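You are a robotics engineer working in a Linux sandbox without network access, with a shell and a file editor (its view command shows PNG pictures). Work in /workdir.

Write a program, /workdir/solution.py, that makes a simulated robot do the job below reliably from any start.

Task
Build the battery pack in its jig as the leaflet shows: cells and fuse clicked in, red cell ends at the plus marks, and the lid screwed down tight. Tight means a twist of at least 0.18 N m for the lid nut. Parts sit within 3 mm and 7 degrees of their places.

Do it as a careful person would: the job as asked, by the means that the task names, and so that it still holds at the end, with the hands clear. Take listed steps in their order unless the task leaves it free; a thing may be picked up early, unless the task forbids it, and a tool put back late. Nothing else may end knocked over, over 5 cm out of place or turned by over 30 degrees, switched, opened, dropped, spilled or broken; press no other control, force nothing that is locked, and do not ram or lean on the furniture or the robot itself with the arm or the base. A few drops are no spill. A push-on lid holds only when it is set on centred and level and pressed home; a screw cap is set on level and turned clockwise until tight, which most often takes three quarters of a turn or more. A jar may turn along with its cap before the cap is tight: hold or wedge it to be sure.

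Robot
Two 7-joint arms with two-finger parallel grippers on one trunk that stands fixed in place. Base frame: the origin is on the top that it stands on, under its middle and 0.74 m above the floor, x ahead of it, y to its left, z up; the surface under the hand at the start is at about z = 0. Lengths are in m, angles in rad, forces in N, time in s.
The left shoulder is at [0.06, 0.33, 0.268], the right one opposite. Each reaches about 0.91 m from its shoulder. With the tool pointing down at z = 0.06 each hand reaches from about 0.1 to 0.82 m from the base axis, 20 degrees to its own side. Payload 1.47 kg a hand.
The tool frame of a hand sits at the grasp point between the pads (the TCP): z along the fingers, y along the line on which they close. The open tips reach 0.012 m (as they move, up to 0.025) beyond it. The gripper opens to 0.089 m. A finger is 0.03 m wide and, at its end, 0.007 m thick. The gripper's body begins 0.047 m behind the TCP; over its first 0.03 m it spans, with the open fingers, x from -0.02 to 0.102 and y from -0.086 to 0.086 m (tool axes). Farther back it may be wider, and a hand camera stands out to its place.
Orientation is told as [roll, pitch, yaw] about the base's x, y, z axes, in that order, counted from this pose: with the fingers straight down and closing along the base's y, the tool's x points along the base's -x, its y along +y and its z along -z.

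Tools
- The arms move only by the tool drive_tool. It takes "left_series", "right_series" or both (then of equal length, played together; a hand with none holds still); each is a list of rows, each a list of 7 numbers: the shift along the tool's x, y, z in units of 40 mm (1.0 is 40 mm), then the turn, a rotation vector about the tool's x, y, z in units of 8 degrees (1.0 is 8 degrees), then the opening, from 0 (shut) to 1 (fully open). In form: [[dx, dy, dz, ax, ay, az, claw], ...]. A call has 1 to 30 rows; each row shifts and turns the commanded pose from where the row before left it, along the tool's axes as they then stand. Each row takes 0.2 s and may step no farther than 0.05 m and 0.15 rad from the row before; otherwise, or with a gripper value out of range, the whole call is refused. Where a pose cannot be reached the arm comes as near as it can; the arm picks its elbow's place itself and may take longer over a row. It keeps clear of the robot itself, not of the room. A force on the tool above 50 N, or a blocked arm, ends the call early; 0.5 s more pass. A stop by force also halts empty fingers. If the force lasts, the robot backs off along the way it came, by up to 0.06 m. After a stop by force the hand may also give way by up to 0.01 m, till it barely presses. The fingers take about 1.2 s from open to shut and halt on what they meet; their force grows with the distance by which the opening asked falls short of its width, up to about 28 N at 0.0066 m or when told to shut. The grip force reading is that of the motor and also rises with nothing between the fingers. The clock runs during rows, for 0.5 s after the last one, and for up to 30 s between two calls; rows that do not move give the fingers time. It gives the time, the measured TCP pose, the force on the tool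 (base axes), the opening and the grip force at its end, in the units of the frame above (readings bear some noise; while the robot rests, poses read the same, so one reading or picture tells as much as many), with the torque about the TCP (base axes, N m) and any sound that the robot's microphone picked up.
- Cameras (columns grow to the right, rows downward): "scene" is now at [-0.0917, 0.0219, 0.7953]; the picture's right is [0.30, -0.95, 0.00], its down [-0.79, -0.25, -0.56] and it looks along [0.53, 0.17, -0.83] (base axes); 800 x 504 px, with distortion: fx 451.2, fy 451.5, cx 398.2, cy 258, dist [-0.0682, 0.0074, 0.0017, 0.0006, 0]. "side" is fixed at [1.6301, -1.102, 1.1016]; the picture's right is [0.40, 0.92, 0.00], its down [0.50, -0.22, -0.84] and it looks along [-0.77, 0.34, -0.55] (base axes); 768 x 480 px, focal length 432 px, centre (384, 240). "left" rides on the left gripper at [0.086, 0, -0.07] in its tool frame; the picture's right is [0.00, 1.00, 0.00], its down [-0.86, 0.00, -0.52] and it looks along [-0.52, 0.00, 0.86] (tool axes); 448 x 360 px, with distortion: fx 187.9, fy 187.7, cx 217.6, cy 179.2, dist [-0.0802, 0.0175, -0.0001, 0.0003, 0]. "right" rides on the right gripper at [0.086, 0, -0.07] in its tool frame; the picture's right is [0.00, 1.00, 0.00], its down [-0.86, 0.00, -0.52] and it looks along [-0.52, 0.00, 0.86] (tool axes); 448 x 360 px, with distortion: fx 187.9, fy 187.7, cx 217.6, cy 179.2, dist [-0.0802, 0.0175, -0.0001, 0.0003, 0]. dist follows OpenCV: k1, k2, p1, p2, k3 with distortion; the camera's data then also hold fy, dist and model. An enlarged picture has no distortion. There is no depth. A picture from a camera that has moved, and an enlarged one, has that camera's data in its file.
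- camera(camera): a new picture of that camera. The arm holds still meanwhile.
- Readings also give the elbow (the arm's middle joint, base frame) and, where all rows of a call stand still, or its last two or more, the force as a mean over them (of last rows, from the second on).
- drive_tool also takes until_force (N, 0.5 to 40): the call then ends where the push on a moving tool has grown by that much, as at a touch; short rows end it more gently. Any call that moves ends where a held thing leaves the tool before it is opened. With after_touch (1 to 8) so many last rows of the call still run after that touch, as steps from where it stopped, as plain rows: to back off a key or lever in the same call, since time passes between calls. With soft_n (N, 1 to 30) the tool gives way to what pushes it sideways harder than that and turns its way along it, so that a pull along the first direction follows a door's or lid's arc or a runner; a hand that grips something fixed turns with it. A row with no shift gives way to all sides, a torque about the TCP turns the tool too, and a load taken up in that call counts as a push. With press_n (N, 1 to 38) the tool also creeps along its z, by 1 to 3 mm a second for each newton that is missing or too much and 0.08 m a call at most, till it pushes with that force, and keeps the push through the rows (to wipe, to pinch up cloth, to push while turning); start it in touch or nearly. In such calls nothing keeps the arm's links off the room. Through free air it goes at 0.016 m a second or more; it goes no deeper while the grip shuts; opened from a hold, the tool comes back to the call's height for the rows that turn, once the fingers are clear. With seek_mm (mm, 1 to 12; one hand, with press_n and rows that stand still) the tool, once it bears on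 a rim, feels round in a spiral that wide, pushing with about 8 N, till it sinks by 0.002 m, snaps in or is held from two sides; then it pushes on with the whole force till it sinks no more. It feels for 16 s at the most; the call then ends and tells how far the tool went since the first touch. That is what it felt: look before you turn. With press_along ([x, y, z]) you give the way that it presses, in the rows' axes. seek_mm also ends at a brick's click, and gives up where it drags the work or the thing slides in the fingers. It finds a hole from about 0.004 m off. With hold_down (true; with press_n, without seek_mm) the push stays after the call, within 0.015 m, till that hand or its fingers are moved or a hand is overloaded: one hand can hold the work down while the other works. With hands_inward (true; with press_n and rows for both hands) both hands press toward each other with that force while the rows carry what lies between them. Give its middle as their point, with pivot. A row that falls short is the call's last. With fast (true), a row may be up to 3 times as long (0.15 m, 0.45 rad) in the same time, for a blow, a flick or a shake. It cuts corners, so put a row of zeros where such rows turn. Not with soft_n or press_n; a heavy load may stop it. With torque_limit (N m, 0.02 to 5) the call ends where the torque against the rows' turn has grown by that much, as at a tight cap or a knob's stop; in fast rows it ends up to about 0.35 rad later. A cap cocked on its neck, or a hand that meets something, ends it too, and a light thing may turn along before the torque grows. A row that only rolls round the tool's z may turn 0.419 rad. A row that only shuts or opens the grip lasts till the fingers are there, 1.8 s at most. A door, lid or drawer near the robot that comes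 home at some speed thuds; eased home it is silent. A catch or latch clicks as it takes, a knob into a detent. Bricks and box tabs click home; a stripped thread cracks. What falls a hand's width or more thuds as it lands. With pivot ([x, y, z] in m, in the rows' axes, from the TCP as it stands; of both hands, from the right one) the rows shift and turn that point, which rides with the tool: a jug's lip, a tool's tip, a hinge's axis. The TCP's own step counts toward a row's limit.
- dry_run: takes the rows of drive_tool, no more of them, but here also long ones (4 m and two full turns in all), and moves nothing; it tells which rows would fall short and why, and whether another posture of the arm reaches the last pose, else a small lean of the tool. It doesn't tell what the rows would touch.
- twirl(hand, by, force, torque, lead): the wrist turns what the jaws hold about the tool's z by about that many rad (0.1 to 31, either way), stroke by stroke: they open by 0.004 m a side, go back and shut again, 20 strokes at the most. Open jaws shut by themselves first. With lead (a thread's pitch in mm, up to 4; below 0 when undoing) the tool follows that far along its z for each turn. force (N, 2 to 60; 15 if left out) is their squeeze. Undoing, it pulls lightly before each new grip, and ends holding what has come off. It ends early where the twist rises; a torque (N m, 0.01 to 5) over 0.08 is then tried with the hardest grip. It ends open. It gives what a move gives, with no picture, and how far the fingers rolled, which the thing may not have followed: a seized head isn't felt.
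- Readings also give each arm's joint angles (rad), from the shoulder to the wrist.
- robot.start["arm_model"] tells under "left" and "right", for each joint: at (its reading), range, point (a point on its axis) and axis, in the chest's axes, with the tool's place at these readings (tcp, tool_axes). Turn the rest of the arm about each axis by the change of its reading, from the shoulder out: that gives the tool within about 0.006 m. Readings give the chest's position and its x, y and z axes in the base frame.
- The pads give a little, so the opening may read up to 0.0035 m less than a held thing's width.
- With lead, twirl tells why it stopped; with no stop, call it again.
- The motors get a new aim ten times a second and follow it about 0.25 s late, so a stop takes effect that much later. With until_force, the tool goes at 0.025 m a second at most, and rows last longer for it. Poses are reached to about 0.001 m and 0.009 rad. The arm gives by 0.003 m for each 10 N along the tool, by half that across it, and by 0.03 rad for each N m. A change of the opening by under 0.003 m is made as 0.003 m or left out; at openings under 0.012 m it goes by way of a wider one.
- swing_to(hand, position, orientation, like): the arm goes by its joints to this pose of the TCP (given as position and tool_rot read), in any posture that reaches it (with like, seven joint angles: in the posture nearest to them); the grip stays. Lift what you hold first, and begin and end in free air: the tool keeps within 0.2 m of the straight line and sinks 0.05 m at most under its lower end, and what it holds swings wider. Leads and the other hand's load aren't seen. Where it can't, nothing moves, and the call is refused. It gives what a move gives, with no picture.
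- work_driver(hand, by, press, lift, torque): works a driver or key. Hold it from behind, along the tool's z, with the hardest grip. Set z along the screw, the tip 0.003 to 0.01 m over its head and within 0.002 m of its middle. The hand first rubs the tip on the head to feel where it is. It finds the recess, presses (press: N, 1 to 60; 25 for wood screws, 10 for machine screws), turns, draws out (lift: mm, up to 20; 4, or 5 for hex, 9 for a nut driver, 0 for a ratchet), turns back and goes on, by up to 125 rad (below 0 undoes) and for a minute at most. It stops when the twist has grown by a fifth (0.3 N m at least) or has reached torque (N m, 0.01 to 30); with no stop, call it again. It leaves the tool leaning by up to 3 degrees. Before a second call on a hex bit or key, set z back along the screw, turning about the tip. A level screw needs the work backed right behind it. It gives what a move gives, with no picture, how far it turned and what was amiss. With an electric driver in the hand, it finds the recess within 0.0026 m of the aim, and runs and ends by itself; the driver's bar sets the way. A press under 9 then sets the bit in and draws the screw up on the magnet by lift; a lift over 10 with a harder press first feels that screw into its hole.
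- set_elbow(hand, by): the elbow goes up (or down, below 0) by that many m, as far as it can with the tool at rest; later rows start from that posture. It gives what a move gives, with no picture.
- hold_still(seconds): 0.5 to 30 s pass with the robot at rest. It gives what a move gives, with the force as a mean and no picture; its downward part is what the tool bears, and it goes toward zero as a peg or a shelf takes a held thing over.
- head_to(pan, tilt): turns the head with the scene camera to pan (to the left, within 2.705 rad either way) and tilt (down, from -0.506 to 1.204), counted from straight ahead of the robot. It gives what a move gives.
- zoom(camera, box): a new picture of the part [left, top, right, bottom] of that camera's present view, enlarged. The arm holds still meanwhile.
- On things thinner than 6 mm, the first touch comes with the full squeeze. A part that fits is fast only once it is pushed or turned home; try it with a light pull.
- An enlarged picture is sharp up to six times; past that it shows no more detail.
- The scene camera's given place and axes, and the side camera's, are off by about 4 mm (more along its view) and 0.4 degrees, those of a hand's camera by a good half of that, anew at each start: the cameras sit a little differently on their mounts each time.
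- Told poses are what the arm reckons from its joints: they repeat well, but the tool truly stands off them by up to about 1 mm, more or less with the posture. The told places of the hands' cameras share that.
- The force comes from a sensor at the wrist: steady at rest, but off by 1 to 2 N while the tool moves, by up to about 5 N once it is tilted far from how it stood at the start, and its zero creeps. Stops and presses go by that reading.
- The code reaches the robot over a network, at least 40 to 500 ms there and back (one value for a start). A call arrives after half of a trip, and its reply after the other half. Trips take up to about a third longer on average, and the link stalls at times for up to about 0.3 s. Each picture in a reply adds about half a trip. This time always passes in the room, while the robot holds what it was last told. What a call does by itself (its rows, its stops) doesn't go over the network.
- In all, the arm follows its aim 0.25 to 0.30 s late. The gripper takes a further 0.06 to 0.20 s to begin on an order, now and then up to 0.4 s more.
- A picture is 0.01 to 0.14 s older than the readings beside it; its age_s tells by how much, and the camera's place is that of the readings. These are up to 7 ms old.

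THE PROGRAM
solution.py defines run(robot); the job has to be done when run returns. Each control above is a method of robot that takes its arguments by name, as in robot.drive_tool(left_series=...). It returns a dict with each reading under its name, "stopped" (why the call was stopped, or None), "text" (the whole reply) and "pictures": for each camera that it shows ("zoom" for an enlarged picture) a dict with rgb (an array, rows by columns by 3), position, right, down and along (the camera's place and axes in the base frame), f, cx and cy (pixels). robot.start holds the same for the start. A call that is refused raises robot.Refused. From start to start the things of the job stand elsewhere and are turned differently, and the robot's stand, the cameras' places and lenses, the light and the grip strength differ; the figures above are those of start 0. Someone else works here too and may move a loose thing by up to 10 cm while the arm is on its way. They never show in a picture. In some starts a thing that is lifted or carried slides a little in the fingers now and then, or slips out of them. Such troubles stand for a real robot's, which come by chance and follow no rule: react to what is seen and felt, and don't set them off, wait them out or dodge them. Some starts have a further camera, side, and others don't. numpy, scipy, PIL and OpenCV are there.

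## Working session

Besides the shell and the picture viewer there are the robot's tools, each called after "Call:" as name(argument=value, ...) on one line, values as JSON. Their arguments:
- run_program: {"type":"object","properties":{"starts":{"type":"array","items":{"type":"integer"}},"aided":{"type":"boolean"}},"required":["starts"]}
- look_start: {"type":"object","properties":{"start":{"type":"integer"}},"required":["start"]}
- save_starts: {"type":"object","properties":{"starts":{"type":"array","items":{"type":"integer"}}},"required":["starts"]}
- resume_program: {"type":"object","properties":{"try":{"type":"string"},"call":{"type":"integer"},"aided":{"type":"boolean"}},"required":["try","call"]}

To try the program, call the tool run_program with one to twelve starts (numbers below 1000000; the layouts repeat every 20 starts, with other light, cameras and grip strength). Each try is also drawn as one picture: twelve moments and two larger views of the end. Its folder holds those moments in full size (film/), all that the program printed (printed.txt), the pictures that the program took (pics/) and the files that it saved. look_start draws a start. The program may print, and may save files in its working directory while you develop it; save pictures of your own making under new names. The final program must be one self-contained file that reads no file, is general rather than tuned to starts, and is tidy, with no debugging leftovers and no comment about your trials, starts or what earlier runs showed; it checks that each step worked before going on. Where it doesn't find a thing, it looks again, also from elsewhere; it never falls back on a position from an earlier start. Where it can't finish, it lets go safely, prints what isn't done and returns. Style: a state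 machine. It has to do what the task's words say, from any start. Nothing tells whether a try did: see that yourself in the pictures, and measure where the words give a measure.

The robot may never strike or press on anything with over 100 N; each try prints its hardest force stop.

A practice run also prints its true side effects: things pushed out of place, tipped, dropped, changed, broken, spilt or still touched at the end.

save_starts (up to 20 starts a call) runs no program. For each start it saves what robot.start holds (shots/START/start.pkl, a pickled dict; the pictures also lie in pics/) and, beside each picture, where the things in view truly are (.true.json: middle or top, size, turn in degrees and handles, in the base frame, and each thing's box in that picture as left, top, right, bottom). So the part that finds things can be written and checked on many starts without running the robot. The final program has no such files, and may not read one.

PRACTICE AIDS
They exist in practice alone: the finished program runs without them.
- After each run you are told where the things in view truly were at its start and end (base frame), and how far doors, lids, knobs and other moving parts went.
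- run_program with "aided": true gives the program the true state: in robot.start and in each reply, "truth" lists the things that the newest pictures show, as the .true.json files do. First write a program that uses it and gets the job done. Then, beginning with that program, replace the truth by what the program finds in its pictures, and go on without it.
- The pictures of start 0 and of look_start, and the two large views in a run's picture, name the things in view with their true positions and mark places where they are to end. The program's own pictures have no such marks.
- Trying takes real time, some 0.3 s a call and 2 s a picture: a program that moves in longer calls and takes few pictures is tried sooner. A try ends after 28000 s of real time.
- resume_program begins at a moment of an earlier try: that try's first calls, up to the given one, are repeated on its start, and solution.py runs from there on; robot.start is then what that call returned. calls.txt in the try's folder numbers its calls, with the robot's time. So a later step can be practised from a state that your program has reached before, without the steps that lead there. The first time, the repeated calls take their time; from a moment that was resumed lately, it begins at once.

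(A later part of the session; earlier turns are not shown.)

```bash
cd /workdir && ls && cat build.py hook.py && wc -l src/*.py && cat src/a_geom.py src/b_models.py
```

```text
__pycache__
build.py
collect.py
dev.py
geo.py
hook.py
lab.py
mech.py
mech2.py
mkres.py
mont.py
parts_dev.py
pics
rep.py
runs
shots
solution.py
src
src_old
start0
t1.py
t10.py
t11.py
t12.py
t13.py
t14.py
t15.py
t16.py
t17.py
t18.py
t19.py
t2.py
t20.py
t21.py
t22.py
t3.py
t4.py
t5.py
t6.py
t7.py
t8.py
t9.py
tmp
x_empty.py
x_ins.py
x_nests.py
x_resume.py
x_seek.py
import glob,sys
src=''.join(open(f).read() for f in sorted(glob.glob('/workdir/src/*.py')))
opt=dict(STOP_AT=99,MAX_REC=99,STOP_STATE=None,BEFORE=None,AFTER=None); extra=''
for a in sys.argv[1:]:
    if a.endswith('.py'): extra+='\n'+open(a).read()
    else: k,v=a.split('='); opt[k]=eval(v)
src+='\nSTATES="prepare survey approach pick carry align insert release tighten verify recover finish give_up right set_down loosen".split()\n'+''.join(f'{k}={v!r}\n' for k,v in opt.items())+open('/workdir/hook.py').read()+extra
open('/workdir/solution.py','w').write(src); compile(src,'s','exec'); print(len(src.split('\n')),'lines')


# ---- development hook
import os, pickle, time, traceback
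_log = []
def note(*a):
    if not os.path.exists('log.txt'): open('log.txt', 'w')
    with open('log.txt', 'a') as f: print(*a, file=f)
_look = Arm.look
_n = [0]; _rec = [0]
_job = [None]
def _saved_look(self, points):
    v = _look(self, points)
    os.makedirs('out', exist_ok=True)
    j = _job[0]
    name = f'out/{_n[0]:03d}_s{j.done + 1}_{j.state_name}'; _n[0] += 1
    pickle.dump(dict(rgb=np.round(v.rgb / self.balance).astype(np.uint8), f=v.focal, cx=v.centre[0], cy=v.centre[1], tool=v.tool, gap=self.gap,
                     mount=self.mount, balance=self.balance, case=j.case, done=j.done, hold=j.hold, source=j.source, loose=[(p.name, q) for p, q in j.loose]), open(name + '.pkl', 'wb'))
    cv2.imwrite(name + '.jpg', np.clip(v.rgb, 0, 255)[:, :, ::-1].astype(np.uint8), [1, 92])
    return v
Arm.look = _saved_look
for _name in [k for k in STATES if hasattr(Job, k)]:
    def _wrap(f, name):
        def g(self):
            _job[0] = self; self.state_name = name
            if name in ('survey', 'approach', 'recover'): note(f'[{name} step {self.done + 1} t={_clock[0]:.0f} call {_calls[0]}]')
            _rec[0] += name == 'recover'
            if _rec[0] > MAX_REC or self.done >= STOP_AT or (name == STOP_STATE): print('dev stop'); return None
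            try: return f(self)
            except Exception as e:
                note('  !!', name, repr(e)[:200], f'call {_calls[0]}', self.arm.pose[:3, 3].round(0)); raise
        return g
    setattr(Job, _name, _wrap(getattr(Job, _name), _name))
_clock = [0]; _calls = [0]
class _Counted:
    def __init__(s, r): s._r = r
    def __getattr__(s, k):
        v = getattr(s._r, k)
        if k in ('start', 'Refused'): return v
        def g(**kw):
            _calls[0] += 1; out = v(**kw); _clock[0] = out.get('clock', _clock[0])
            h = [x for x in out['text'].split('\n') if x.startswith('heard') and x != 'heard: snap']
            if h: note('  ', h)
            return out
        return g
def run(robot):
    job = Job(_Counted(robot)); _job[0] = job
    if BEFORE: BEFORE(job)
    job.run()
    if AFTER: AFTER(job)
    print('clock', _clock[0], 'calls', _calls[0], 'pictures', _n[0])
  173 src/a_geom.py
  145 src/b_models.py
  284 src/c_view.py
  139 src/d_arm.py
  336 src/e_job.py
 1077 total
import copy
import itertools
from dataclasses import dataclass
from functools import cached_property

import cv2
import numpy as np
from scipy.ndimage import gaussian_filter1d
from scipy.spatial.transform import Rotation

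PI = np.pi
UP = np.array([0.0, 0.0, 1.0])


# ------------------------------------------------------------------ poses

def frame(at=(0, 0, 0), turn=(0, 0, 0)):
    """A pose from a place and a rotation vector or matrix."""
    pose = np.eye(4)
    pose[:3, :3] = turn if np.ndim(turn) == 2 else Rotation.from_rotvec(turn).as_matrix()
    pose[:3, 3] = at
    return pose


def inverse(pose):
    return np.linalg.inv(pose)


def moved(pose, points):
    return np.asarray(points) @ pose[:3, :3].T + pose[:3, 3]


def turn_of(pose):
    return Rotation.from_matrix(pose[:3, :3]).as_rotvec()


def twist_of(pose):
    return np.r_[pose[:3, 3], turn_of(pose)]


def nudged(pose, twist):
    """The pose shifted along and turned about its own axes."""
    return pose @ frame(twist[:3], twist[3:])


def shifted(pose, by):
    """The pose shifted along the base's axes."""
    return frame(by) @ pose


def raised(pose, by):
    return shifted(pose, by * UP)


def spun(angle):
    return frame(turn=angle * UP)


def distance(one, other):
    return np.linalg.norm(one[:3, 3] - other[:3, 3])


def heading(pose):
    return np.arctan2(pose[1, 0], pose[0, 0])


def wrapped(angle):
    return (angle + PI) % (2 * PI) - PI


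def unit(vectors):
    return vectors / (np.linalg.norm(vectors, axis=-1, keepdims=True) + 1e-12)


def dot(a, b):
    return (a * b).sum(-1)


# ------------------------------------------------------------------ shapes

WOOD, GREY, BLACK, BLUE, RED, GREEN, YELLOW, ORANGE, HAND = range(9)
PAINT = np.array([(200, 160, 105), (165, 165, 160), (40, 40, 40), (45, 110, 190), (190, 35, 30),
                  (25, 90, 50), (210, 170, 30), (230, 95, 30), (35, 35, 35)], float)


class Solid:
    """A convex prism of one colour: an anticlockwise outline drawn out from low to high."""

    def __init__(self, colour, outline, low, high, place=np.eye(4), smooth=False):
        flat = np.c_[outline, np.zeros(len(outline))]
        bottom, top = moved(place, flat + low * UP), moved(place, flat + high * UP)
        axis = place[:3, 2]
        sides = unit(np.cross(np.roll(top, -1, 0) - top, axis))
        self.colour, self.drawing = colour, (outline, low, high, place, smooth)
        self.corners = np.r_[bottom, top]
        self.middle = self.corners.mean(0)
        self.radius = np.linalg.norm(self.corners - self.middle, axis=1).max()
        self.normals = np.r_[sides, [axis, -axis]]
        self.offsets = dot(self.normals, np.r_[top, [top[0], bottom[0]]])
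        self.edges = []
        for k, side in enumerate(sides):
            after = (k + 1) % len(sides)
            self.edges += [(top[k], top[after], side, axis, False),
                           (bottom[k], bottom[after], side, -axis, False),
                           (bottom[k], top[k], side, sides[k - 1], smooth)]

    def placed(self, pose):
        outline, low, high, place, smooth = self.drawing
        return Solid(self.colour, outline, low, high, pose @ place, smooth)

    def depth(self, points):
        """How far inside the points lie; below 0 for those outside."""
        return (self.offsets - points @ self.normals.T).min(1)


def box(colour, x, y, z):
    """A box; each extent is a pair of bounds, or a size about zero."""
    x, y, z = (sorted(e) if np.ndim(e) else (-e / 2, e / 2) for e in (x, y, z))
    return Solid(colour, [(x[0], y[0]), (x[1], y[0]), (x[1], y[1]), (x[0], y[1])], *z)


def rod(colour, radius, low, high, at=(0, 0, 0), along='z', sides=24):
    angles = np.linspace(0, 2 * PI, sides, endpoint=False)
    reach = 2 * radius / (1 + np.cos(PI / sides))
    place = frame(at, (0, PI / 2 if along == 'x' else 0, 0))
    return Solid(colour, reach * np.c_[np.cos(angles), np.sin(angles)], low, high, place, True)


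class Shape:
    """Solids that belong together, with points spaced along their edges."""

    def __init__(self, solids, spacing=1.5):
        self.solids = solids
        self.corners = np.concatenate([solid.corners for solid in solids])
        rows = []
        for solid in solids:
            for start, end, one, other, smooth in solid.edges:
                count = int(np.ceil(np.linalg.norm(end - start) / spacing))
                rows += [np.r_[start + (end - start) * (k + 0.5) / count, unit(end - start),
                               one, other, smooth] for k in range(count)]
        rows = np.array(rows)
        self.points, self.tangents, self.one_face, self.other_face = np.hsplit(rows[:, :12], 4)
        self.smooth = rows[:, 12] > 0


def cast(scene, eye, rays):
    """How far along the rays the first of the (shape, pose) pairs is met, and its colour."""
    depth, colour = np.full(len(rays), np.inf), np.full(len(rays), WOOD)
    for shape, pose in scene:
        origin, ways = moved(inverse(pose), eye), rays @ pose[:3, :3]
        aims = unit(ways)
        for solid in shape.solids:
            span = solid.middle - origin
            near = np.flatnonzero(span @ span - (aims @ span) ** 2 < solid.radius ** 2)
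            if not len(near):
                continue
            rate = ways[near] @ solid.normals.T + 1e-12
            steps = (solid.offsets - solid.normals @ origin) / rate
            enter = np.where(rate < 0, steps, -np.inf).max(1)
            leave = np.where(rate > 0, steps, np.inf).min(1)
            hit = (enter > 0) & (enter < leave) & (enter < depth[near])
            depth[near[hit]], colour[near[hit]] = enter[hit], solid.colour
    return depth, colour


def intrusion(scene, points):
    """How deep the deepest of the points lies in any of the (shape, pose) pairs."""
    deepest = -np.inf
    for shape, pose in scene:
        inside = moved(inverse(pose), points)
        for solid in shape.solids:
            deepest = max(deepest, solid.depth(inside).max())
    return deepest


# ------------------------------------------------------------------ the kit

BAYS = [138 - 33 * k for k in range(8)]
STUDS = [(-176, 34), (176, -34), (176, 34), (-176, -34)]


def case_shape():
    """The empty case, with its origin under its middle and the plus marks toward -y."""
    solids = [box(GREY, 372, 92, (0, 4)), box(GREY, (183, 186), 92, (0, 26.5)),
              box(BLACK, (-166.8, -146.8), (17.1, 24.9), (4, 13))]
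    for side in (-1, 1):
        solids += [box(GREY, 372, (side * 43, side * 45.6), (0, 26.5)),
                   box(GREY, (-186, -183), (side * 11, side * 45), (0, 26.5)),
                   rod(YELLOW, 2, 8, 15, (-128 + side * 9, side * 24, 0), sides=12)]
    for x in BAYS:
        solids += [box(BLACK, (x - 9.5, x + 9.5), 66, (4, 5.25)),
                   box(GREY, (x - 4.25, x + 4.25), (16.2, 20.4), (5, 6.65)),
                   box(RED, (x - 4.65, x + 4.65), (-24, -21.85), (5, 6.65)),
                   box(RED, (x - 1.07, x + 1.07), (-27.6, -18.3), (5, 6.65)),
                   box(RED, (x - 7.75, x + 7.75), (-42.1, -35.8), (4, 22.5))]
        for side in (-1, 1):
            solids += [box(GREY, (x - 5.6, x + 5.6), (side * 33.3, side * 35.9), (4, 20.5)),
                       box(BLACK, (x - 12.35, x - 9.5), (side * 19.85, side * 30.2), (4, 15.1)),
                       box(BLACK, (x + 9.5, x + 12.35), (side * 19.85, side * 30.2), (4, 15.1))]
    for x, y in STUDS:
        solids += [rod(GREY, 7, 4, 26.5, (x, y, 0), sides=12), rod(GREY, 3, 26, 36.4, (x, y, 0), sides=8)]
    return Shape(solids, 3)


def nests_shape():
    """The jig's rails, pegs and chocks that the parts are laid out on, in the case's frame."""
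    solids = [box(GREY, (-320.5, -299.5), (-49, -41), (0, 8))]
    for side in (-1, 1):
        solids += [box(GREY, (-264, -226), (-45 + side * 12, -45 + side * 18), (0, 6)),
                   box(GREY, (-274.5, -245.5), (35 + side * 10.5, 35 + side * 13.5), (0, 5)),
                   box(GREY, (-260 + side * 11.5, -260 + side * 14.5), (21.5, 48.5), (0, 5)),
                   box(GREY, (10 + side * 106, 10 + side * 114), (110, 190), (0, 7.5))]
        solids += [rod(GREY, 2.5, 0, 6, (-266 + side * 31, y, 0), sides=8) for y in (115, 180)]
        solids += [box(GREY, (x - 4, x + 4), (y + side * 8, y + side * 10.5), (0, 4))
                   for x in (246, 294) for y in range(-75, 200, 37)]
    return Shape(solids, 100)


CASE, NESTS = case_shape(), nests_shape()
TABLE = box(WOOD, (0, 1000), (-500, 600), (-5, 20))       # where the case may stand
AROUND_CASE = box(WOOD, (-390, 430), (-135, 330), (-11, 34))   # where parts may lie: not on the leaflet


@dataclass(eq=False)
class Part:
    """A kind of part. The fingers close on it along its y."""
    name: str
    shape: Shape
    colour: int              # the colour that it is spotted by
    width: float             # its size between the fingers
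    opening: float           # how wide the fingers come down on it
    grip: float              # the height of the fingertips on it
    offsets: tuple           # where along its x the fingers may be, best first
    lead_in: float           # from this height over its seat it may touch the case
    passed: float            # under this height it has passed every rim
    twins: int = 1           # how many turns about its z leave it the same
    clicks: bool = False
    drag: float = 4.5        # the push that it may take before it has passed the rims

    @property
    def size(self):
        """How far it reaches from its upright axis."""
        return np.linalg.norm(self.shape.corners[:, :2], axis=1).max()

    @property
    def underside(self):
        """Points among which its lowest is; those of the lid's clear plate are not in its shape."""
        return np.r_[self.shape.corners, LID_PLATE.corners] if self is LID else self.shape.corners


CELL = Part('cell', Shape([rod(BLUE, 8.9, -31.6, 22.3, along='x'),
                           rod(RED, 8.9, 22.3, 31.4, along='x'),
                           rod(GREY, 7.2, -31.7, 0, along='x'),
                           rod(GREY, 3.6, 0, 32.1, along='x', sides=12)]),
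            BLUE, width=18, opening=25, grip=-6.8, offsets=(0, 8, -8, 16, -16, 24, -24),
            lead_in=15.5, passed=10, clicks=True)
BOARD = Part('protection board', Shape([box(GREEN, 29.8, 60, (0, 1.8)),
                                        box(GREY, 20, 22.1, (1, 14.9)),
                                        box(YELLOW, (-12.5, 0.5), (20.7, 27.6), (1, 8.6)),
                                        rod(GREY, 3, 1, 1.82, (9, 24, 0), sides=12),
                                        rod(GREY, 3, 1, 1.82, (-9, -24, 0), sides=12)]),
             GREEN, width=22, opening=29, grip=8, offsets=(0, 5, -5), lead_in=7.5, passed=2.5)
FUSE = Part('fuse', Shape([box(RED, 18.2, 4.3, (8.1, 20)), box(GREY, 14, 1.3, (0, 8.2))], 0.8),
            RED, width=5, opening=14, grip=13, offsets=(4.5, 7, 2),
            lead_in=7.5, passed=6, twins=2, clicks=True, drag=13)
MODULE = Part('output module', Shape([box(BLACK, 20, 18, (0, 21)),
                                      rod(GREY, 5.7, -17, 0, (0, 0, 12.4), along='x', sides=16)]),
              BLACK, width=18, opening=26, grip=15, offsets=(9, 7, 11), lead_in=6.5, passed=2.5)
LID = Part('lid', Shape([box(BLACK, 107.6, 13.4, (21.5, 28)),
                         box(BLACK, (-54, -44.5), 13.2, (3, 22)),
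                         box(BLACK, (44.5, 54), 13.2, (3, 22))]),
           BLACK, width=14, opening=28, grip=18, offsets=(0,), lead_in=10.5, passed=3, twins=2)
LID_PLATE = box(GREY, 372, 92, (0, 3))
NUT = Part('nut', Shape([rod(ORANGE, 13.1, 5.2, 15), rod(BLACK, 3.15, 6, 15.02, sides=12),
                         rod(YELLOW, 7.5, 0, 5.3, sides=12)]),
           ORANGE, width=25, opening=38, grip=5.5, offsets=(0,), lead_in=7.5, passed=5.8, twins=16)

# The leaflet's order: each part with its seat in the case.
STEPS = ([(CELL, frame((x, 0, 14.7), -PI / 2 * UP)) for x in BAYS]
         + [(BOARD, frame((-128, 0, 8.1))), (FUSE, frame((-156.8, 21, 5.5))),
            (MODULE, frame((-171, 0, 4.2))), (LID, frame((0, 0, 26.5)))]
         + [(NUT, frame((x, y, 29.5))) for x, y in STUDS])


# ------------------------------------------------------------------ the hand

FULL_GAP = 88.9
TIPS = frame((0, 0, 25))
OPEN_FINGERS = Shape([solid for side in (-1, 1) for solid in (
    box(BLACK, (-14.4, 13.1), (side * 44.45, side * 45.4), (-20, 10.3)),
    box(BLACK, (-16.8, 15.5), (side * 45.4, side * 51.7), (-20, 9.65)),
    box(BLACK, (-8.6, 7.9), (side * 51.7, side * 58.3), (-20, 0)))])


def hand_at(point, yaw, tilt=0.0):
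    """The tool's pose with its fingertips at a point; a tilt above 0 lowers the camera."""
    return frame(point, yaw * UP) @ frame(turn=(0, PI - tilt, 0)) @ inverse(TIPS)


def hand_shape(gap):
    """What the hand may hide from its camera."""
    tip, inner = np.interp(gap, (26, 50, 70, 89), (25, 23, 19, 12.6)), gap / 2
    solids = [box(HAND, (-20, 45), 120, (-65, -47))]
    for side in (-1, 1):
        solids += [box(HAND, 34, (side * (inner - 0.6), side * (inner + 8)), (tip - 60, tip + 0.6)),
                   box(HAND, 20, (side * inner, side * (inner + 15)), (tip - 60, tip - 6)),
                   box(HAND, 34, (side * (inner + 3), side * (inner + 35)), (tip - 70, tip - 33))]
    return Shape(solids, 200)


def hand_points(gap):
    """Points on the fingers and the gripper's body that must stay clear of things."""
    layers = [(np.linspace(-16, 16, 14), gap / 2 + np.array([0, 3.5, 7.2]), (25, 20, 15, 5, -5)),
              (np.linspace(-8, 8, 7), gap / 2 + np.array([10.5, 13.8]), (14.5, 10, 5, -5)),
              ((-16, 0, 16), gap / 2 + np.array([20, 30]), (-12,)),
              ((-20, 20, 60, 102), (0, 43, 86), (-47, -77))]
    half = np.array([point for layer in layers for point in itertools.product(*layer)], float)
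    return np.r_[half, half * (1, -1, 1)]
```

```bash
cd /workdir && cat src/c_view.py src/d_arm.py
```

```text
# ------------------------------------------------------------------ seeing

TINT = np.array([(0.3, 0.3, 0.3), (0.71, 0.0, -0.71), (0.41, -0.82, 0.41)]).T
SHADES = [*enumerate(PAINT[:HAND]), (WOOD, (110, 80, 45)), (RED, (170, 80, 72)), (RED, (95, 28, 24)),
          (BLUE, (100, 140, 195)), (BLUE, (18, 42, 80)), (GREEN, (45, 80, 55)), (ORANGE, (130, 55, 22)),
          (ORANGE, (215, 112, 62)), (WOOD, (170, 140, 100)), (YELLOW, (205, 165, 60)), (BLUE, (80, 100, 140))]


def tint(rgb):
    """Colours as brightness and two hues, so that a shadow changes little but the first."""
    return np.log(rgb + 8.0) @ TINT


def white_balance(rgb):
    """Gains that make the gripper's housing, at a picture's foot, grey and the rest middling bright."""
    housing = rgb[-20:, 60:-60].reshape(-1, 3)
    peaks = housing.max(1)
    white = np.median(housing[peaks <= max(249, np.percentile(peaks, 5))], axis=0)
    return white[1] / white * 150 / np.median(rgb[30:200, 100:-100, 1])


class View:
    """A hand camera's picture without distortion, and where it was taken."""

    def __init__(self, picture, tool, gap, mount, balance):
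        self.rgb, self.brightest = (picture['rgb'] * balance).astype(np.float32), 255 * balance
        self.focal = picture['f']
        self.centre = np.array([picture['cx'], picture['cy']])
        self.size = np.array(self.rgb.shape[1::-1])
        self.tool, self.pose = tool, tool @ mount
        self.hand = [(hand_shape(gap), tool)]

    @cached_property
    def labels(self):
        """The nearest of the kit's colours, for each pixel."""
        colours, shades = map(np.array, zip(*SHADES))
        off = tint(cv2.GaussianBlur(self.rgb, (0, 0), 0.6))[:, :, None] - tint(np.minimum(shades, self.brightest))
        return colours[(np.square(off) @ (0.25, 1, 2)).argmin(2)]

    @property
    def eye(self):
        return self.pose[:3, 3]

    def project(self, points):
        """Pixels and depths of points in the base frame."""
        seen = moved(inverse(self.pose), points)
        depth = np.maximum(seen[..., 2], 1.0)
        return self.centre + self.focal * seen[..., :2] / depth[..., None], depth

    def rays(self, pixels):
        return np.c_[(pixels - self.centre) / self.focal, np.ones(len(pixels))] @ self.pose[:3, :3].T

    def on_level(self, pixels, height):
        rays = self.rays(pixels)
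        return self.eye + rays * ((height - self.eye[2]) / np.minimum(rays[:, 2:], -1e-3))

    def shows(self, pixels, margin=3):
        return ((pixels > margin) & (pixels < self.size - 1 - margin)).all(-1)

    def covered(self, scene, colour):
        """The pixels that a scene's solids of this colour account for."""
        mask = np.zeros(self.size[::-1], np.uint8)
        for shape, pose in scene:
            for solid in shape.solids:
                pixels, depth = self.project(moved(pose, solid.corners))
                if solid.colour == colour and depth.min() > 1:
                    cv2.fillConvexPoly(mask, cv2.convexHull(pixels.round().astype(np.int32)), 1)
        return cv2.dilate(mask, np.ones((5, 5), np.uint8)) > 0

    def colours(self, pixels):
        x, y = pixels.astype(np.float32).transpose(2, 0, 1)
        return cv2.remap(self.rgb, x, y, cv2.INTER_LINEAR, borderMode=cv2.BORDER_REPLICATE)


class Outline:
    """The points on a shape's edges where a view should show one colour meeting another."""

    def __init__(self, shape, pose, view, scenery):
        self.view = view
        sight = moved(inverse(pose), view.eye) - shape.points
        one, other = dot(shape.one_face, sight) > 0, dot(shape.other_face, sight) > 0
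        keep = np.where(shape.smooth, one ^ other, one | other)
        keep &= view.shows(view.project(moved(pose, shape.points))[0])
        self.points, self.tangents = shape.points[keep], shape.tangents[keep]
        pixels, depth, normals = self.drawn(pose)
        beside = 0.3 * view.focal / depth[:, None] * normals
        met, colours = cast([(shape, pose)] + view.hand + scenery, view.eye,
                            view.rays(np.r_[pixels, pixels + beside, pixels - beside]))
        _, ahead, behind = colours.reshape(3, -1)
        keep = (met[:len(depth)] > depth - 0.3) & (ahead != behind) & (ahead != HAND) & (behind != HAND)
        self.points, self.tangents = self.points[keep], self.tangents[keep]
        self.contrast = unit(tint(PAINT[ahead[keep]]) - tint(PAINT[behind[keep]]))

    def drawn(self, pose):
        pixels, depth = self.view.project(moved(pose, self.points))
        along = unit(self.view.project(moved(pose, self.points + 0.1 * self.tangents))[0] - pixels)
        return pixels, depth, np.c_[-along[:, 1], along[:, 0]]

    def search(self, pose, reach):
        """Look across each edge, up to reach mm, for the expected change of colour."""
        pixels, depth, self.normals = self.drawn(pose)
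        scale = self.view.focal / depth
        spacing = 0.5
        half = int((reach * np.median(scale) + 4) / spacing)
        steps = np.arange(-half, half + 1) * spacing
        lines = pixels[:, None] + steps[:, None] * self.normals[:, None]
        along = self.normals[:, None, ::-1] * (1.5, -1.5)
        rgb = sum(self.view.colours(lines + k * along) for k in (-1, 0, 1)) / 3
        slope = np.linalg.norm(gaussian_filter1d(rgb, 2, axis=1, order=1), axis=2) / spacing
        change = gaussian_filter1d(tint(rgb), 3, axis=1, order=1)
        strength = slope * np.maximum(dot(unit(change), self.contrast[:, None]), 0) ** 2
        nearness = 1 / (1 + (steps / (reach * scale[:, None] + 1)) ** 2)
        peak = (slope >= np.roll(slope, 1, 1)) & (slope > np.roll(slope, -1, 1)) & (abs(steps) < steps[-4])
        best = np.clip((peak * strength * nearness).argmax(1), 1, len(steps) - 2)
        rows = np.arange(len(best))
        before, top, after = (slope[rows, best + k] for k in (-1, 0, 1))
        fine = np.clip(0.5 * (before - after) / (before - 2 * top + after - 1e-6), -1, 1)
        self.found = pixels + (steps[best] + fine * spacing)[:, None] * self.normals
        self.trust = np.clip((strength[rows, best] - 2) / 6, 0, 1) * peak[rows, best]

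    def misses(self, pose):
        """How many mm the edges lie off the found ones, and how a twist of the pose changes that."""
        points = moved(pose, self.points)
        pixels, depth = self.view.project(points)
        slant = dot(self.normals, pixels - self.view.centre) / self.view.focal
        push = np.c_[self.normals, -slant] @ self.view.pose[:3, :3].T @ pose[:3, :3]
        miss = dot(self.normals, pixels - self.found) * depth / self.view.focal
        return miss, np.c_[push, np.cross(self.points, push)]


def fit(shape, pose, views, scenery, doubt, reaches=(3, 1.5, 0.7, 0.4)):
    """Bring a shape's edges onto those in the views.

    doubt holds how far the given pose may be off, along and about its own axes.
    Returns the pose and the share of the edges that were found where they belong.
    """
    start, hold = pose, np.diag(1 / np.square(doubt))
    for reach in reaches:
        outlines = [Outline(shape, pose, view, scenery) for view in views]
        outlines = [outline for outline in outlines if len(outline.points) > 5]
        if not outlines:
            return pose, 0.0
        for outline in outlines:
            outline.search(pose, reach)
        trust = np.concatenate([outline.trust for outline in outlines])
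        for width in reach * np.array([0.8, 0.5, 0.35, 0.3]):
            miss, slopes = map(np.concatenate, zip(*(outline.misses(pose) for outline in outlines)))
            weight = trust / (1 + (miss / width) ** 2) ** 2 * min(1, 40 / len(miss)) / (0.2 * reach) ** 2
            pose = nudged(pose, -np.linalg.solve(
                slopes.T @ (weight[:, None] * slopes) + hold,
                slopes.T @ (weight * miss) + hold @ twist_of(inverse(start) @ pose)))
    return pose, np.mean((abs(miss) < max(0.35, reaches[-1] / 2)) & (trust > 0.1))


def top_view(shape, rest, colour):
    """Points on a resting shape as seen from above, with their colours and weights.

    Points of no colour (-1) lie round it; the shape's own colour should not show there.
    The first point lies amid the widest patch of the own colour.
    """
    corners = moved(rest, shape.corners)
    low, high = corners.min(0), corners.max(0)
    spacing = np.sqrt(np.prod((high - low)[:2] + 10) / 4000)
    x, y = np.meshgrid(*(np.arange(low[k] - 5, high[k] + 5, spacing) for k in (0, 1)))
    eye = (low + high) / 2 + 5000 * UP
    rays = np.c_[x.ravel(), y.ravel(), np.full(x.size, (low[2] + high[2]) / 2)] - eye
    depth, colours = cast([(shape, rest)], eye, rays)
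    missed = np.isinf(depth)
    points = eye + rays * np.where(missed, 1, depth)[:, None]

    def inside(mask):
        return spacing * cv2.distanceTransform(mask.reshape(x.shape).astype(np.uint8), cv2.DIST_L2, 3).ravel()

    colours[abs(inside(missed) - 4.5) < 1.5] = -1
    chosen, weights = [(inside(colours == colour) - 0.02 * np.linalg.norm(rays[:, :2], axis=1)).argmax()], [0]
    for shown in set(colours) - {WOOD}:
        patch = inside(colours == shown)
        members = np.random.default_rng(0).permutation(np.flatnonzero(patch > 0.35 * patch.max()))
        members = list(members[:40 if shown in (colour, -1) else 15])
        weight = {colour: 1, -1: 0.5, GREY: 0.2}.get(shown, 0.4)
        chosen += members
        weights += [min(weight, 2 * (patch > 0).sum() / (colours == colour).sum()) / len(members)] * len(members)
    return points[chosen], colours[chosen], np.array(weights)


class Guesses:
    """The poses in a region at which a resting shape would explain the colours in some views."""

    def __init__(self, shape, colour, rest, views, scenery, region):
        self.views, self.colour = views, colour
        points, self.colours, self.weights = top_view(shape, rest, colour)
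        self.points, self.rest = points - points[0], shifted(rest, -points[0])
        self.explain(scenery)
        places = self.seeds(region, -moved(self.rest, shape.corners)[:, 2].min())
        count = max(24, int(np.linalg.norm(self.points, axis=1).max()))
        self.places = np.repeat(places, count, axis=0)
        self.yaws = np.tile(np.arange(count) * 2 * PI / count, len(places))
        self.rank()

    def explain(self, scenery):
        """Rate each pixel for each colour: 1 if it has it, -1 if not, 0 if that tells nothing."""
        self.evidence = []
        for view in self.views:
            maps = np.zeros((HAND + 1, *view.labels.shape), np.int8)
            for colour in set(self.colours) - {-1}:
                maps[colour] = np.where(view.labels == colour, ~view.covered(scenery, colour), -1)
            maps[-1] = -np.maximum(maps[self.colour], 0)
            self.evidence.append((maps, ~view.covered(view.hand, HAND)))

    def votes(self, points, colours):
        """The summed evidence for points of these colours, and how many views show each."""
        total = shown = 0
        for view, (maps, free) in zip(self.views, self.evidence):
            pixels = view.project(points)[0]
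            x, y = np.moveaxis(np.clip(pixels.round(), 0, view.size - 1).astype(int), -1, 0)
            seen = view.shows(pixels, 0) & free[y, x]
            total, shown = total + maps[colours, y, x] * seen, shown + seen
        return total, shown

    def seeds(self, region, height):
        """Places this high over the region's levels that have the shape's colour in two views or more."""
        places = []
        for view, (maps, free) in zip(self.views, self.evidence):
            pixels = np.argwhere((maps[self.colour] > 0) & free)[:, ::-1]
            pixels = pixels[::max(1, len(pixels) // 4000)]
            for level in np.arange(region.corners[:, 2].min() + 1, region.corners[:, 2].max(), 4):
                places.append(view.on_level(pixels, level + height))
        places = np.concatenate(places)
        places = places[region.depth(places - height * UP) > 0]
        places = places[np.unique((places / 3).round(), axis=0, return_index=True)[1]]
        total, shown = self.votes(places, self.colour)
        places = places[(total >= 2) & (total >= shown - 2)]
        return places[::len(places) // 3000 + 1]

    def rank(self):
        """Score the guesses, best first, and forget the poor ones."""
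        self.scores = np.zeros(len(self.yaws))
        for yaw in np.unique(self.yaws):
            some = self.yaws == yaw
            total, shown = self.votes(self.places[some, None] + moved(spun(yaw), self.points), self.colours)
            weights = self.weights * (self.colours >= 0)
            self.scores[some] = total @ self.weights / np.maximum(shown @ weights, 1.5 * weights.sum())
        self.keep(np.argsort(-self.scores)[:(self.scores > 0.15).sum()])

    def keep(self, some):
        self.places, self.yaws, self.scores = self.places[some], self.yaws[some], self.scores[some]

    def best(self):
        return frame(self.places[0], self.yaws[0] * UP) @ self.rest

    def drop_best(self, apart, turned):
        """Forget the best guess and those much like it."""
        self.keep((np.linalg.norm((self.places - self.places[0])[:, :2], axis=1) > apart)
                  | (abs(wrapped(self.yaws - self.yaws[0])) > turned))


def spot(shape, colour, views, scenery, region, count=1, rests=(np.eye(4),)):
    """Find up to count things of a shape that rest in a region and that the scenery does not account for."""
    guesses = [Guesses(shape, colour, rest, views, scenery, region) for rest in rests]
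    grain = np.mean([(view.eye[2] - region.middle[2]) / view.focal for view in views])
    reaches = (5, 3, 1.5, max(0.5, grain))
    found = []
    for _ in range(count + 6):
        best = max(guesses, key=lambda some: some.scores[:1].sum())
        if len(found) == count or not len(best.scores):
            break
        score, guess = best.scores[0], best.best()
        others = scenery + [(shape, pose) for pose in found]
        turns = abs(guess[2, :3]) * 0.2 + 0.001
        pose, share = fit(shape, guess, views, others, np.r_[5, 5, 5, turns], reaches)
        if share < 0.5:
            leaning, more = fit(shape, guess, views, others, (5, 5, 5, 0.2, 0.2, 0.2), (8, 5) + reaches)
            if more > share + 0.2:
                pose, share = leaning, more
        note(f'  spot {colour} score {score:.2f} share {share:.2f} at {pose[:3, 3].round(1)} {np.degrees(turn_of(pose)).round(0)}')
        best.drop_best(*((6, 0.6) if share > 0.15 else (15, PI)))
        if share > 0.2 and score + share > 0.8:
            found.append(pose)
            for some in guesses:
                some.explain(others + [(shape, pose)])
                some.rank()
    return found


# ------------------------------------------------------------------ the arm

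SHOULDER = np.array([60.0, 330.0])
FINGERS_DOWN = np.diag([-1.0, 1.0, -1.0])


class Setback(Exception):
    """Something did not go as planned; the robot has to take a fresh look."""


def bearing(tool):
    x, y = tool[:2, 3] - SHOULDER
    return np.arctan2(y, x)


def wrist_roll(tool):
    """About what the last joint reads at a pose; 0 is the middle of its range."""
    return wrapped(np.arctan2(tool[1, 1], tool[0, 1]) + PI / 2 - bearing(tool))


def path_between(start, goal, step):
    """Poses on the straight way to a goal, turning the way that the wrist can."""
    yaw = wrist_roll(goal) - wrist_roll(start) + bearing(goal) - bearing(start)
    lean = turn_of(inverse(spun(yaw) @ start) @ goal)
    count = int(np.ceil(max(distance(start, goal) / step, (abs(yaw) + np.linalg.norm(lean)) / 0.12, 0.5)))
    return [frame(start[:3, 3] + (goal - start)[:3, 3] * share,
                  (spun(yaw * share) @ start @ frame(turn=lean * share))[:3, :3])
            for share in np.arange(1, count + 1) / count]


class Arm:
    """The left arm with its gripper and camera."""

    def __init__(self, robot):
        self.robot = robot
        self.read(robot.start)
        self.opening = FULL_GAP
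        self.held = None
        self.mount = self.balance = None

    def read(self, reply):
        turn = Rotation.from_euler('xyz', reply['left_tool_rot']).as_matrix() @ FINGERS_DOWN
        self.pose = frame(1000 * np.array(reply['left_position']), turn)
        self.gap = 1000 * reply['left_width']
        self.push = reply['left_force'][2]
        self.joints = reply['left_joint angles']
        self.stopped = reply['stopped'] or ''
        self.snapped = 'snap' in reply['text']

    def rows(self, poses):
        steps = (twist_of(inverse(a) @ b) for a, b in zip([self.pose] + poses, poses))
        return [[*map(float, step / np.repeat((40, np.radians(8)), 3)), float(self.opening / FULL_GAP)]
                for step in steps]

    def drive(self, rows, **options):
        for first in range(0, len(rows), 30):
            self.read(self.robot.drive_tool(left_series=rows[first:first + 30], **options))
            if self.held and (self.gap < self.held.width - 3 or 'left the tool' in self.stopped):
                name, self.held = self.held.name, None
                raise Setback(f'the {name} slipped out of the fingers')
            if self.stopped:
                return

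    def go(self, goal, step=35, leeway=15):
        """Move through free air and come to rest."""
        path = path_between(self.pose, goal, step)
        self.drive(self.rows(path + path[-1:] * (len(path) > 2)))
        if self.stopped or distance(self.pose, goal) > leeway:
            raise Setback(f'the hand did not get where it should: {self.stopped}')

    def feel(self, goal, step, force):
        """Move until the hand gets there or meets something."""
        self.drive(self.rows(path_between(self.pose, goal, step)), until_force=force)

    def settle(self, goal, lever):
        """Work off the servos' errors, for points up to lever mm from the fingers."""
        for _ in range(8):
            error = twist_of(inverse(self.pose @ TIPS) @ goal @ TIPS)
            across = np.linalg.norm((goal @ TIPS - self.pose @ TIPS)[:2, 3])
            if across < 0.25 and abs(goal[2, 3] - self.pose[2, 3]) < 1 and abs(error[5]) * lever < 0.3:
                return
            self.go(nudged(self.pose @ TIPS, 0.65 * error) @ inverse(TIPS))

    def grip(self, opening):
        self.opening = min(opening, FULL_GAP)
        self.drive(self.rows([self.pose]))

    def let_go(self):
        """Ease the push and open the fingers just enough."""
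        self.held = None
        self.grip(self.gap + 3.5)

    def reaches(self, *poses):
        reply = self.robot.dry_run(left_series=self.rows(list(poses)))
        if 'short' in reply['text']: note('  dry', reply['text'][26:90])
        return 'fall short' not in reply['text']

    def swing(self, goal, hand='left'):
        """Go to a pose high over the table, with the elbow up and the wrist unwound."""
        side = 1 if hand == 'left' else -1
        like = [-bearing(goal) if side > 0 else 0, 0.2, 0, 1.2, 0, 1.0, side * wrist_roll(goal)]
        rot = Rotation.from_matrix(goal[:3, :3] @ FINGERS_DOWN).as_euler('xyz')
        self.read(self.robot.swing_to(hand=hand, position=(goal[:3, 3] / 1000).tolist(),
                                      orientation=rot.tolist(), like=[float(q) for q in like]))

    def meet_camera(self):
        """Learn where the camera is said to sit, what it sees and how it shows colours."""
        self.lens = self.robot.camera(camera='left')['pictures']['left']
        axes = np.array([self.lens[axis] for axis in ('right', 'down', 'along')]).T
        told = frame(1000 * np.array(self.lens['position']), Rotation.from_matrix(axes).as_matrix())
        self.mount = inverse(self.pose) @ told
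        self.balance = white_balance(self.lens['rgb'])

    def look(self, points):
        """An enlarged view that takes in these points, as far as the camera does."""
        seen = moved(inverse(self.pose @ self.mount), points)
        pixels = (self.lens['cx'], self.lens['cy']) + self.lens['f'] * seen[:, :2] / np.maximum(seen[:, 2:], 1)
        whole = np.array(self.lens['rgb'].shape[1::-1])
        low, high = np.clip((pixels.min(0), pixels.max(0)), 0, whole)
        half = whole / 2 * max(((high - low) / whole).max(), 0.2)
        middle = np.clip((low + high) / 2, half, whole - half)
        reply = self.robot.zoom(camera='left', box=np.r_[middle - half, middle + half].round().astype(int).tolist())
        return View(reply['pictures']['zoom'], self.pose, self.gap, self.mount, self.balance)

    def calibrate(self, views):
        """Find where the camera truly sits from how the wide open fingers show in these views."""
        from_tool = [copy.copy(view) for view in views]
        for view in from_tool:
            view.pose, view.hand = self.mount, []
        fingers, share = fit(OPEN_FINGERS, np.eye(4), from_tool, [], (4, 4, 4, 1e-4, 1e-4, 1e-4),
                             (6, 4, 2, 1, 0.5))
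        note('  fingers', fingers[:3, 3].round(2), round(share, 2))
        if share < 0.4:
            raise Setback('the fingers were not clear to see')
        self.mount = inverse(fingers) @ self.mount
        for view in views:
            view.pose = view.tool @ self.mount
```

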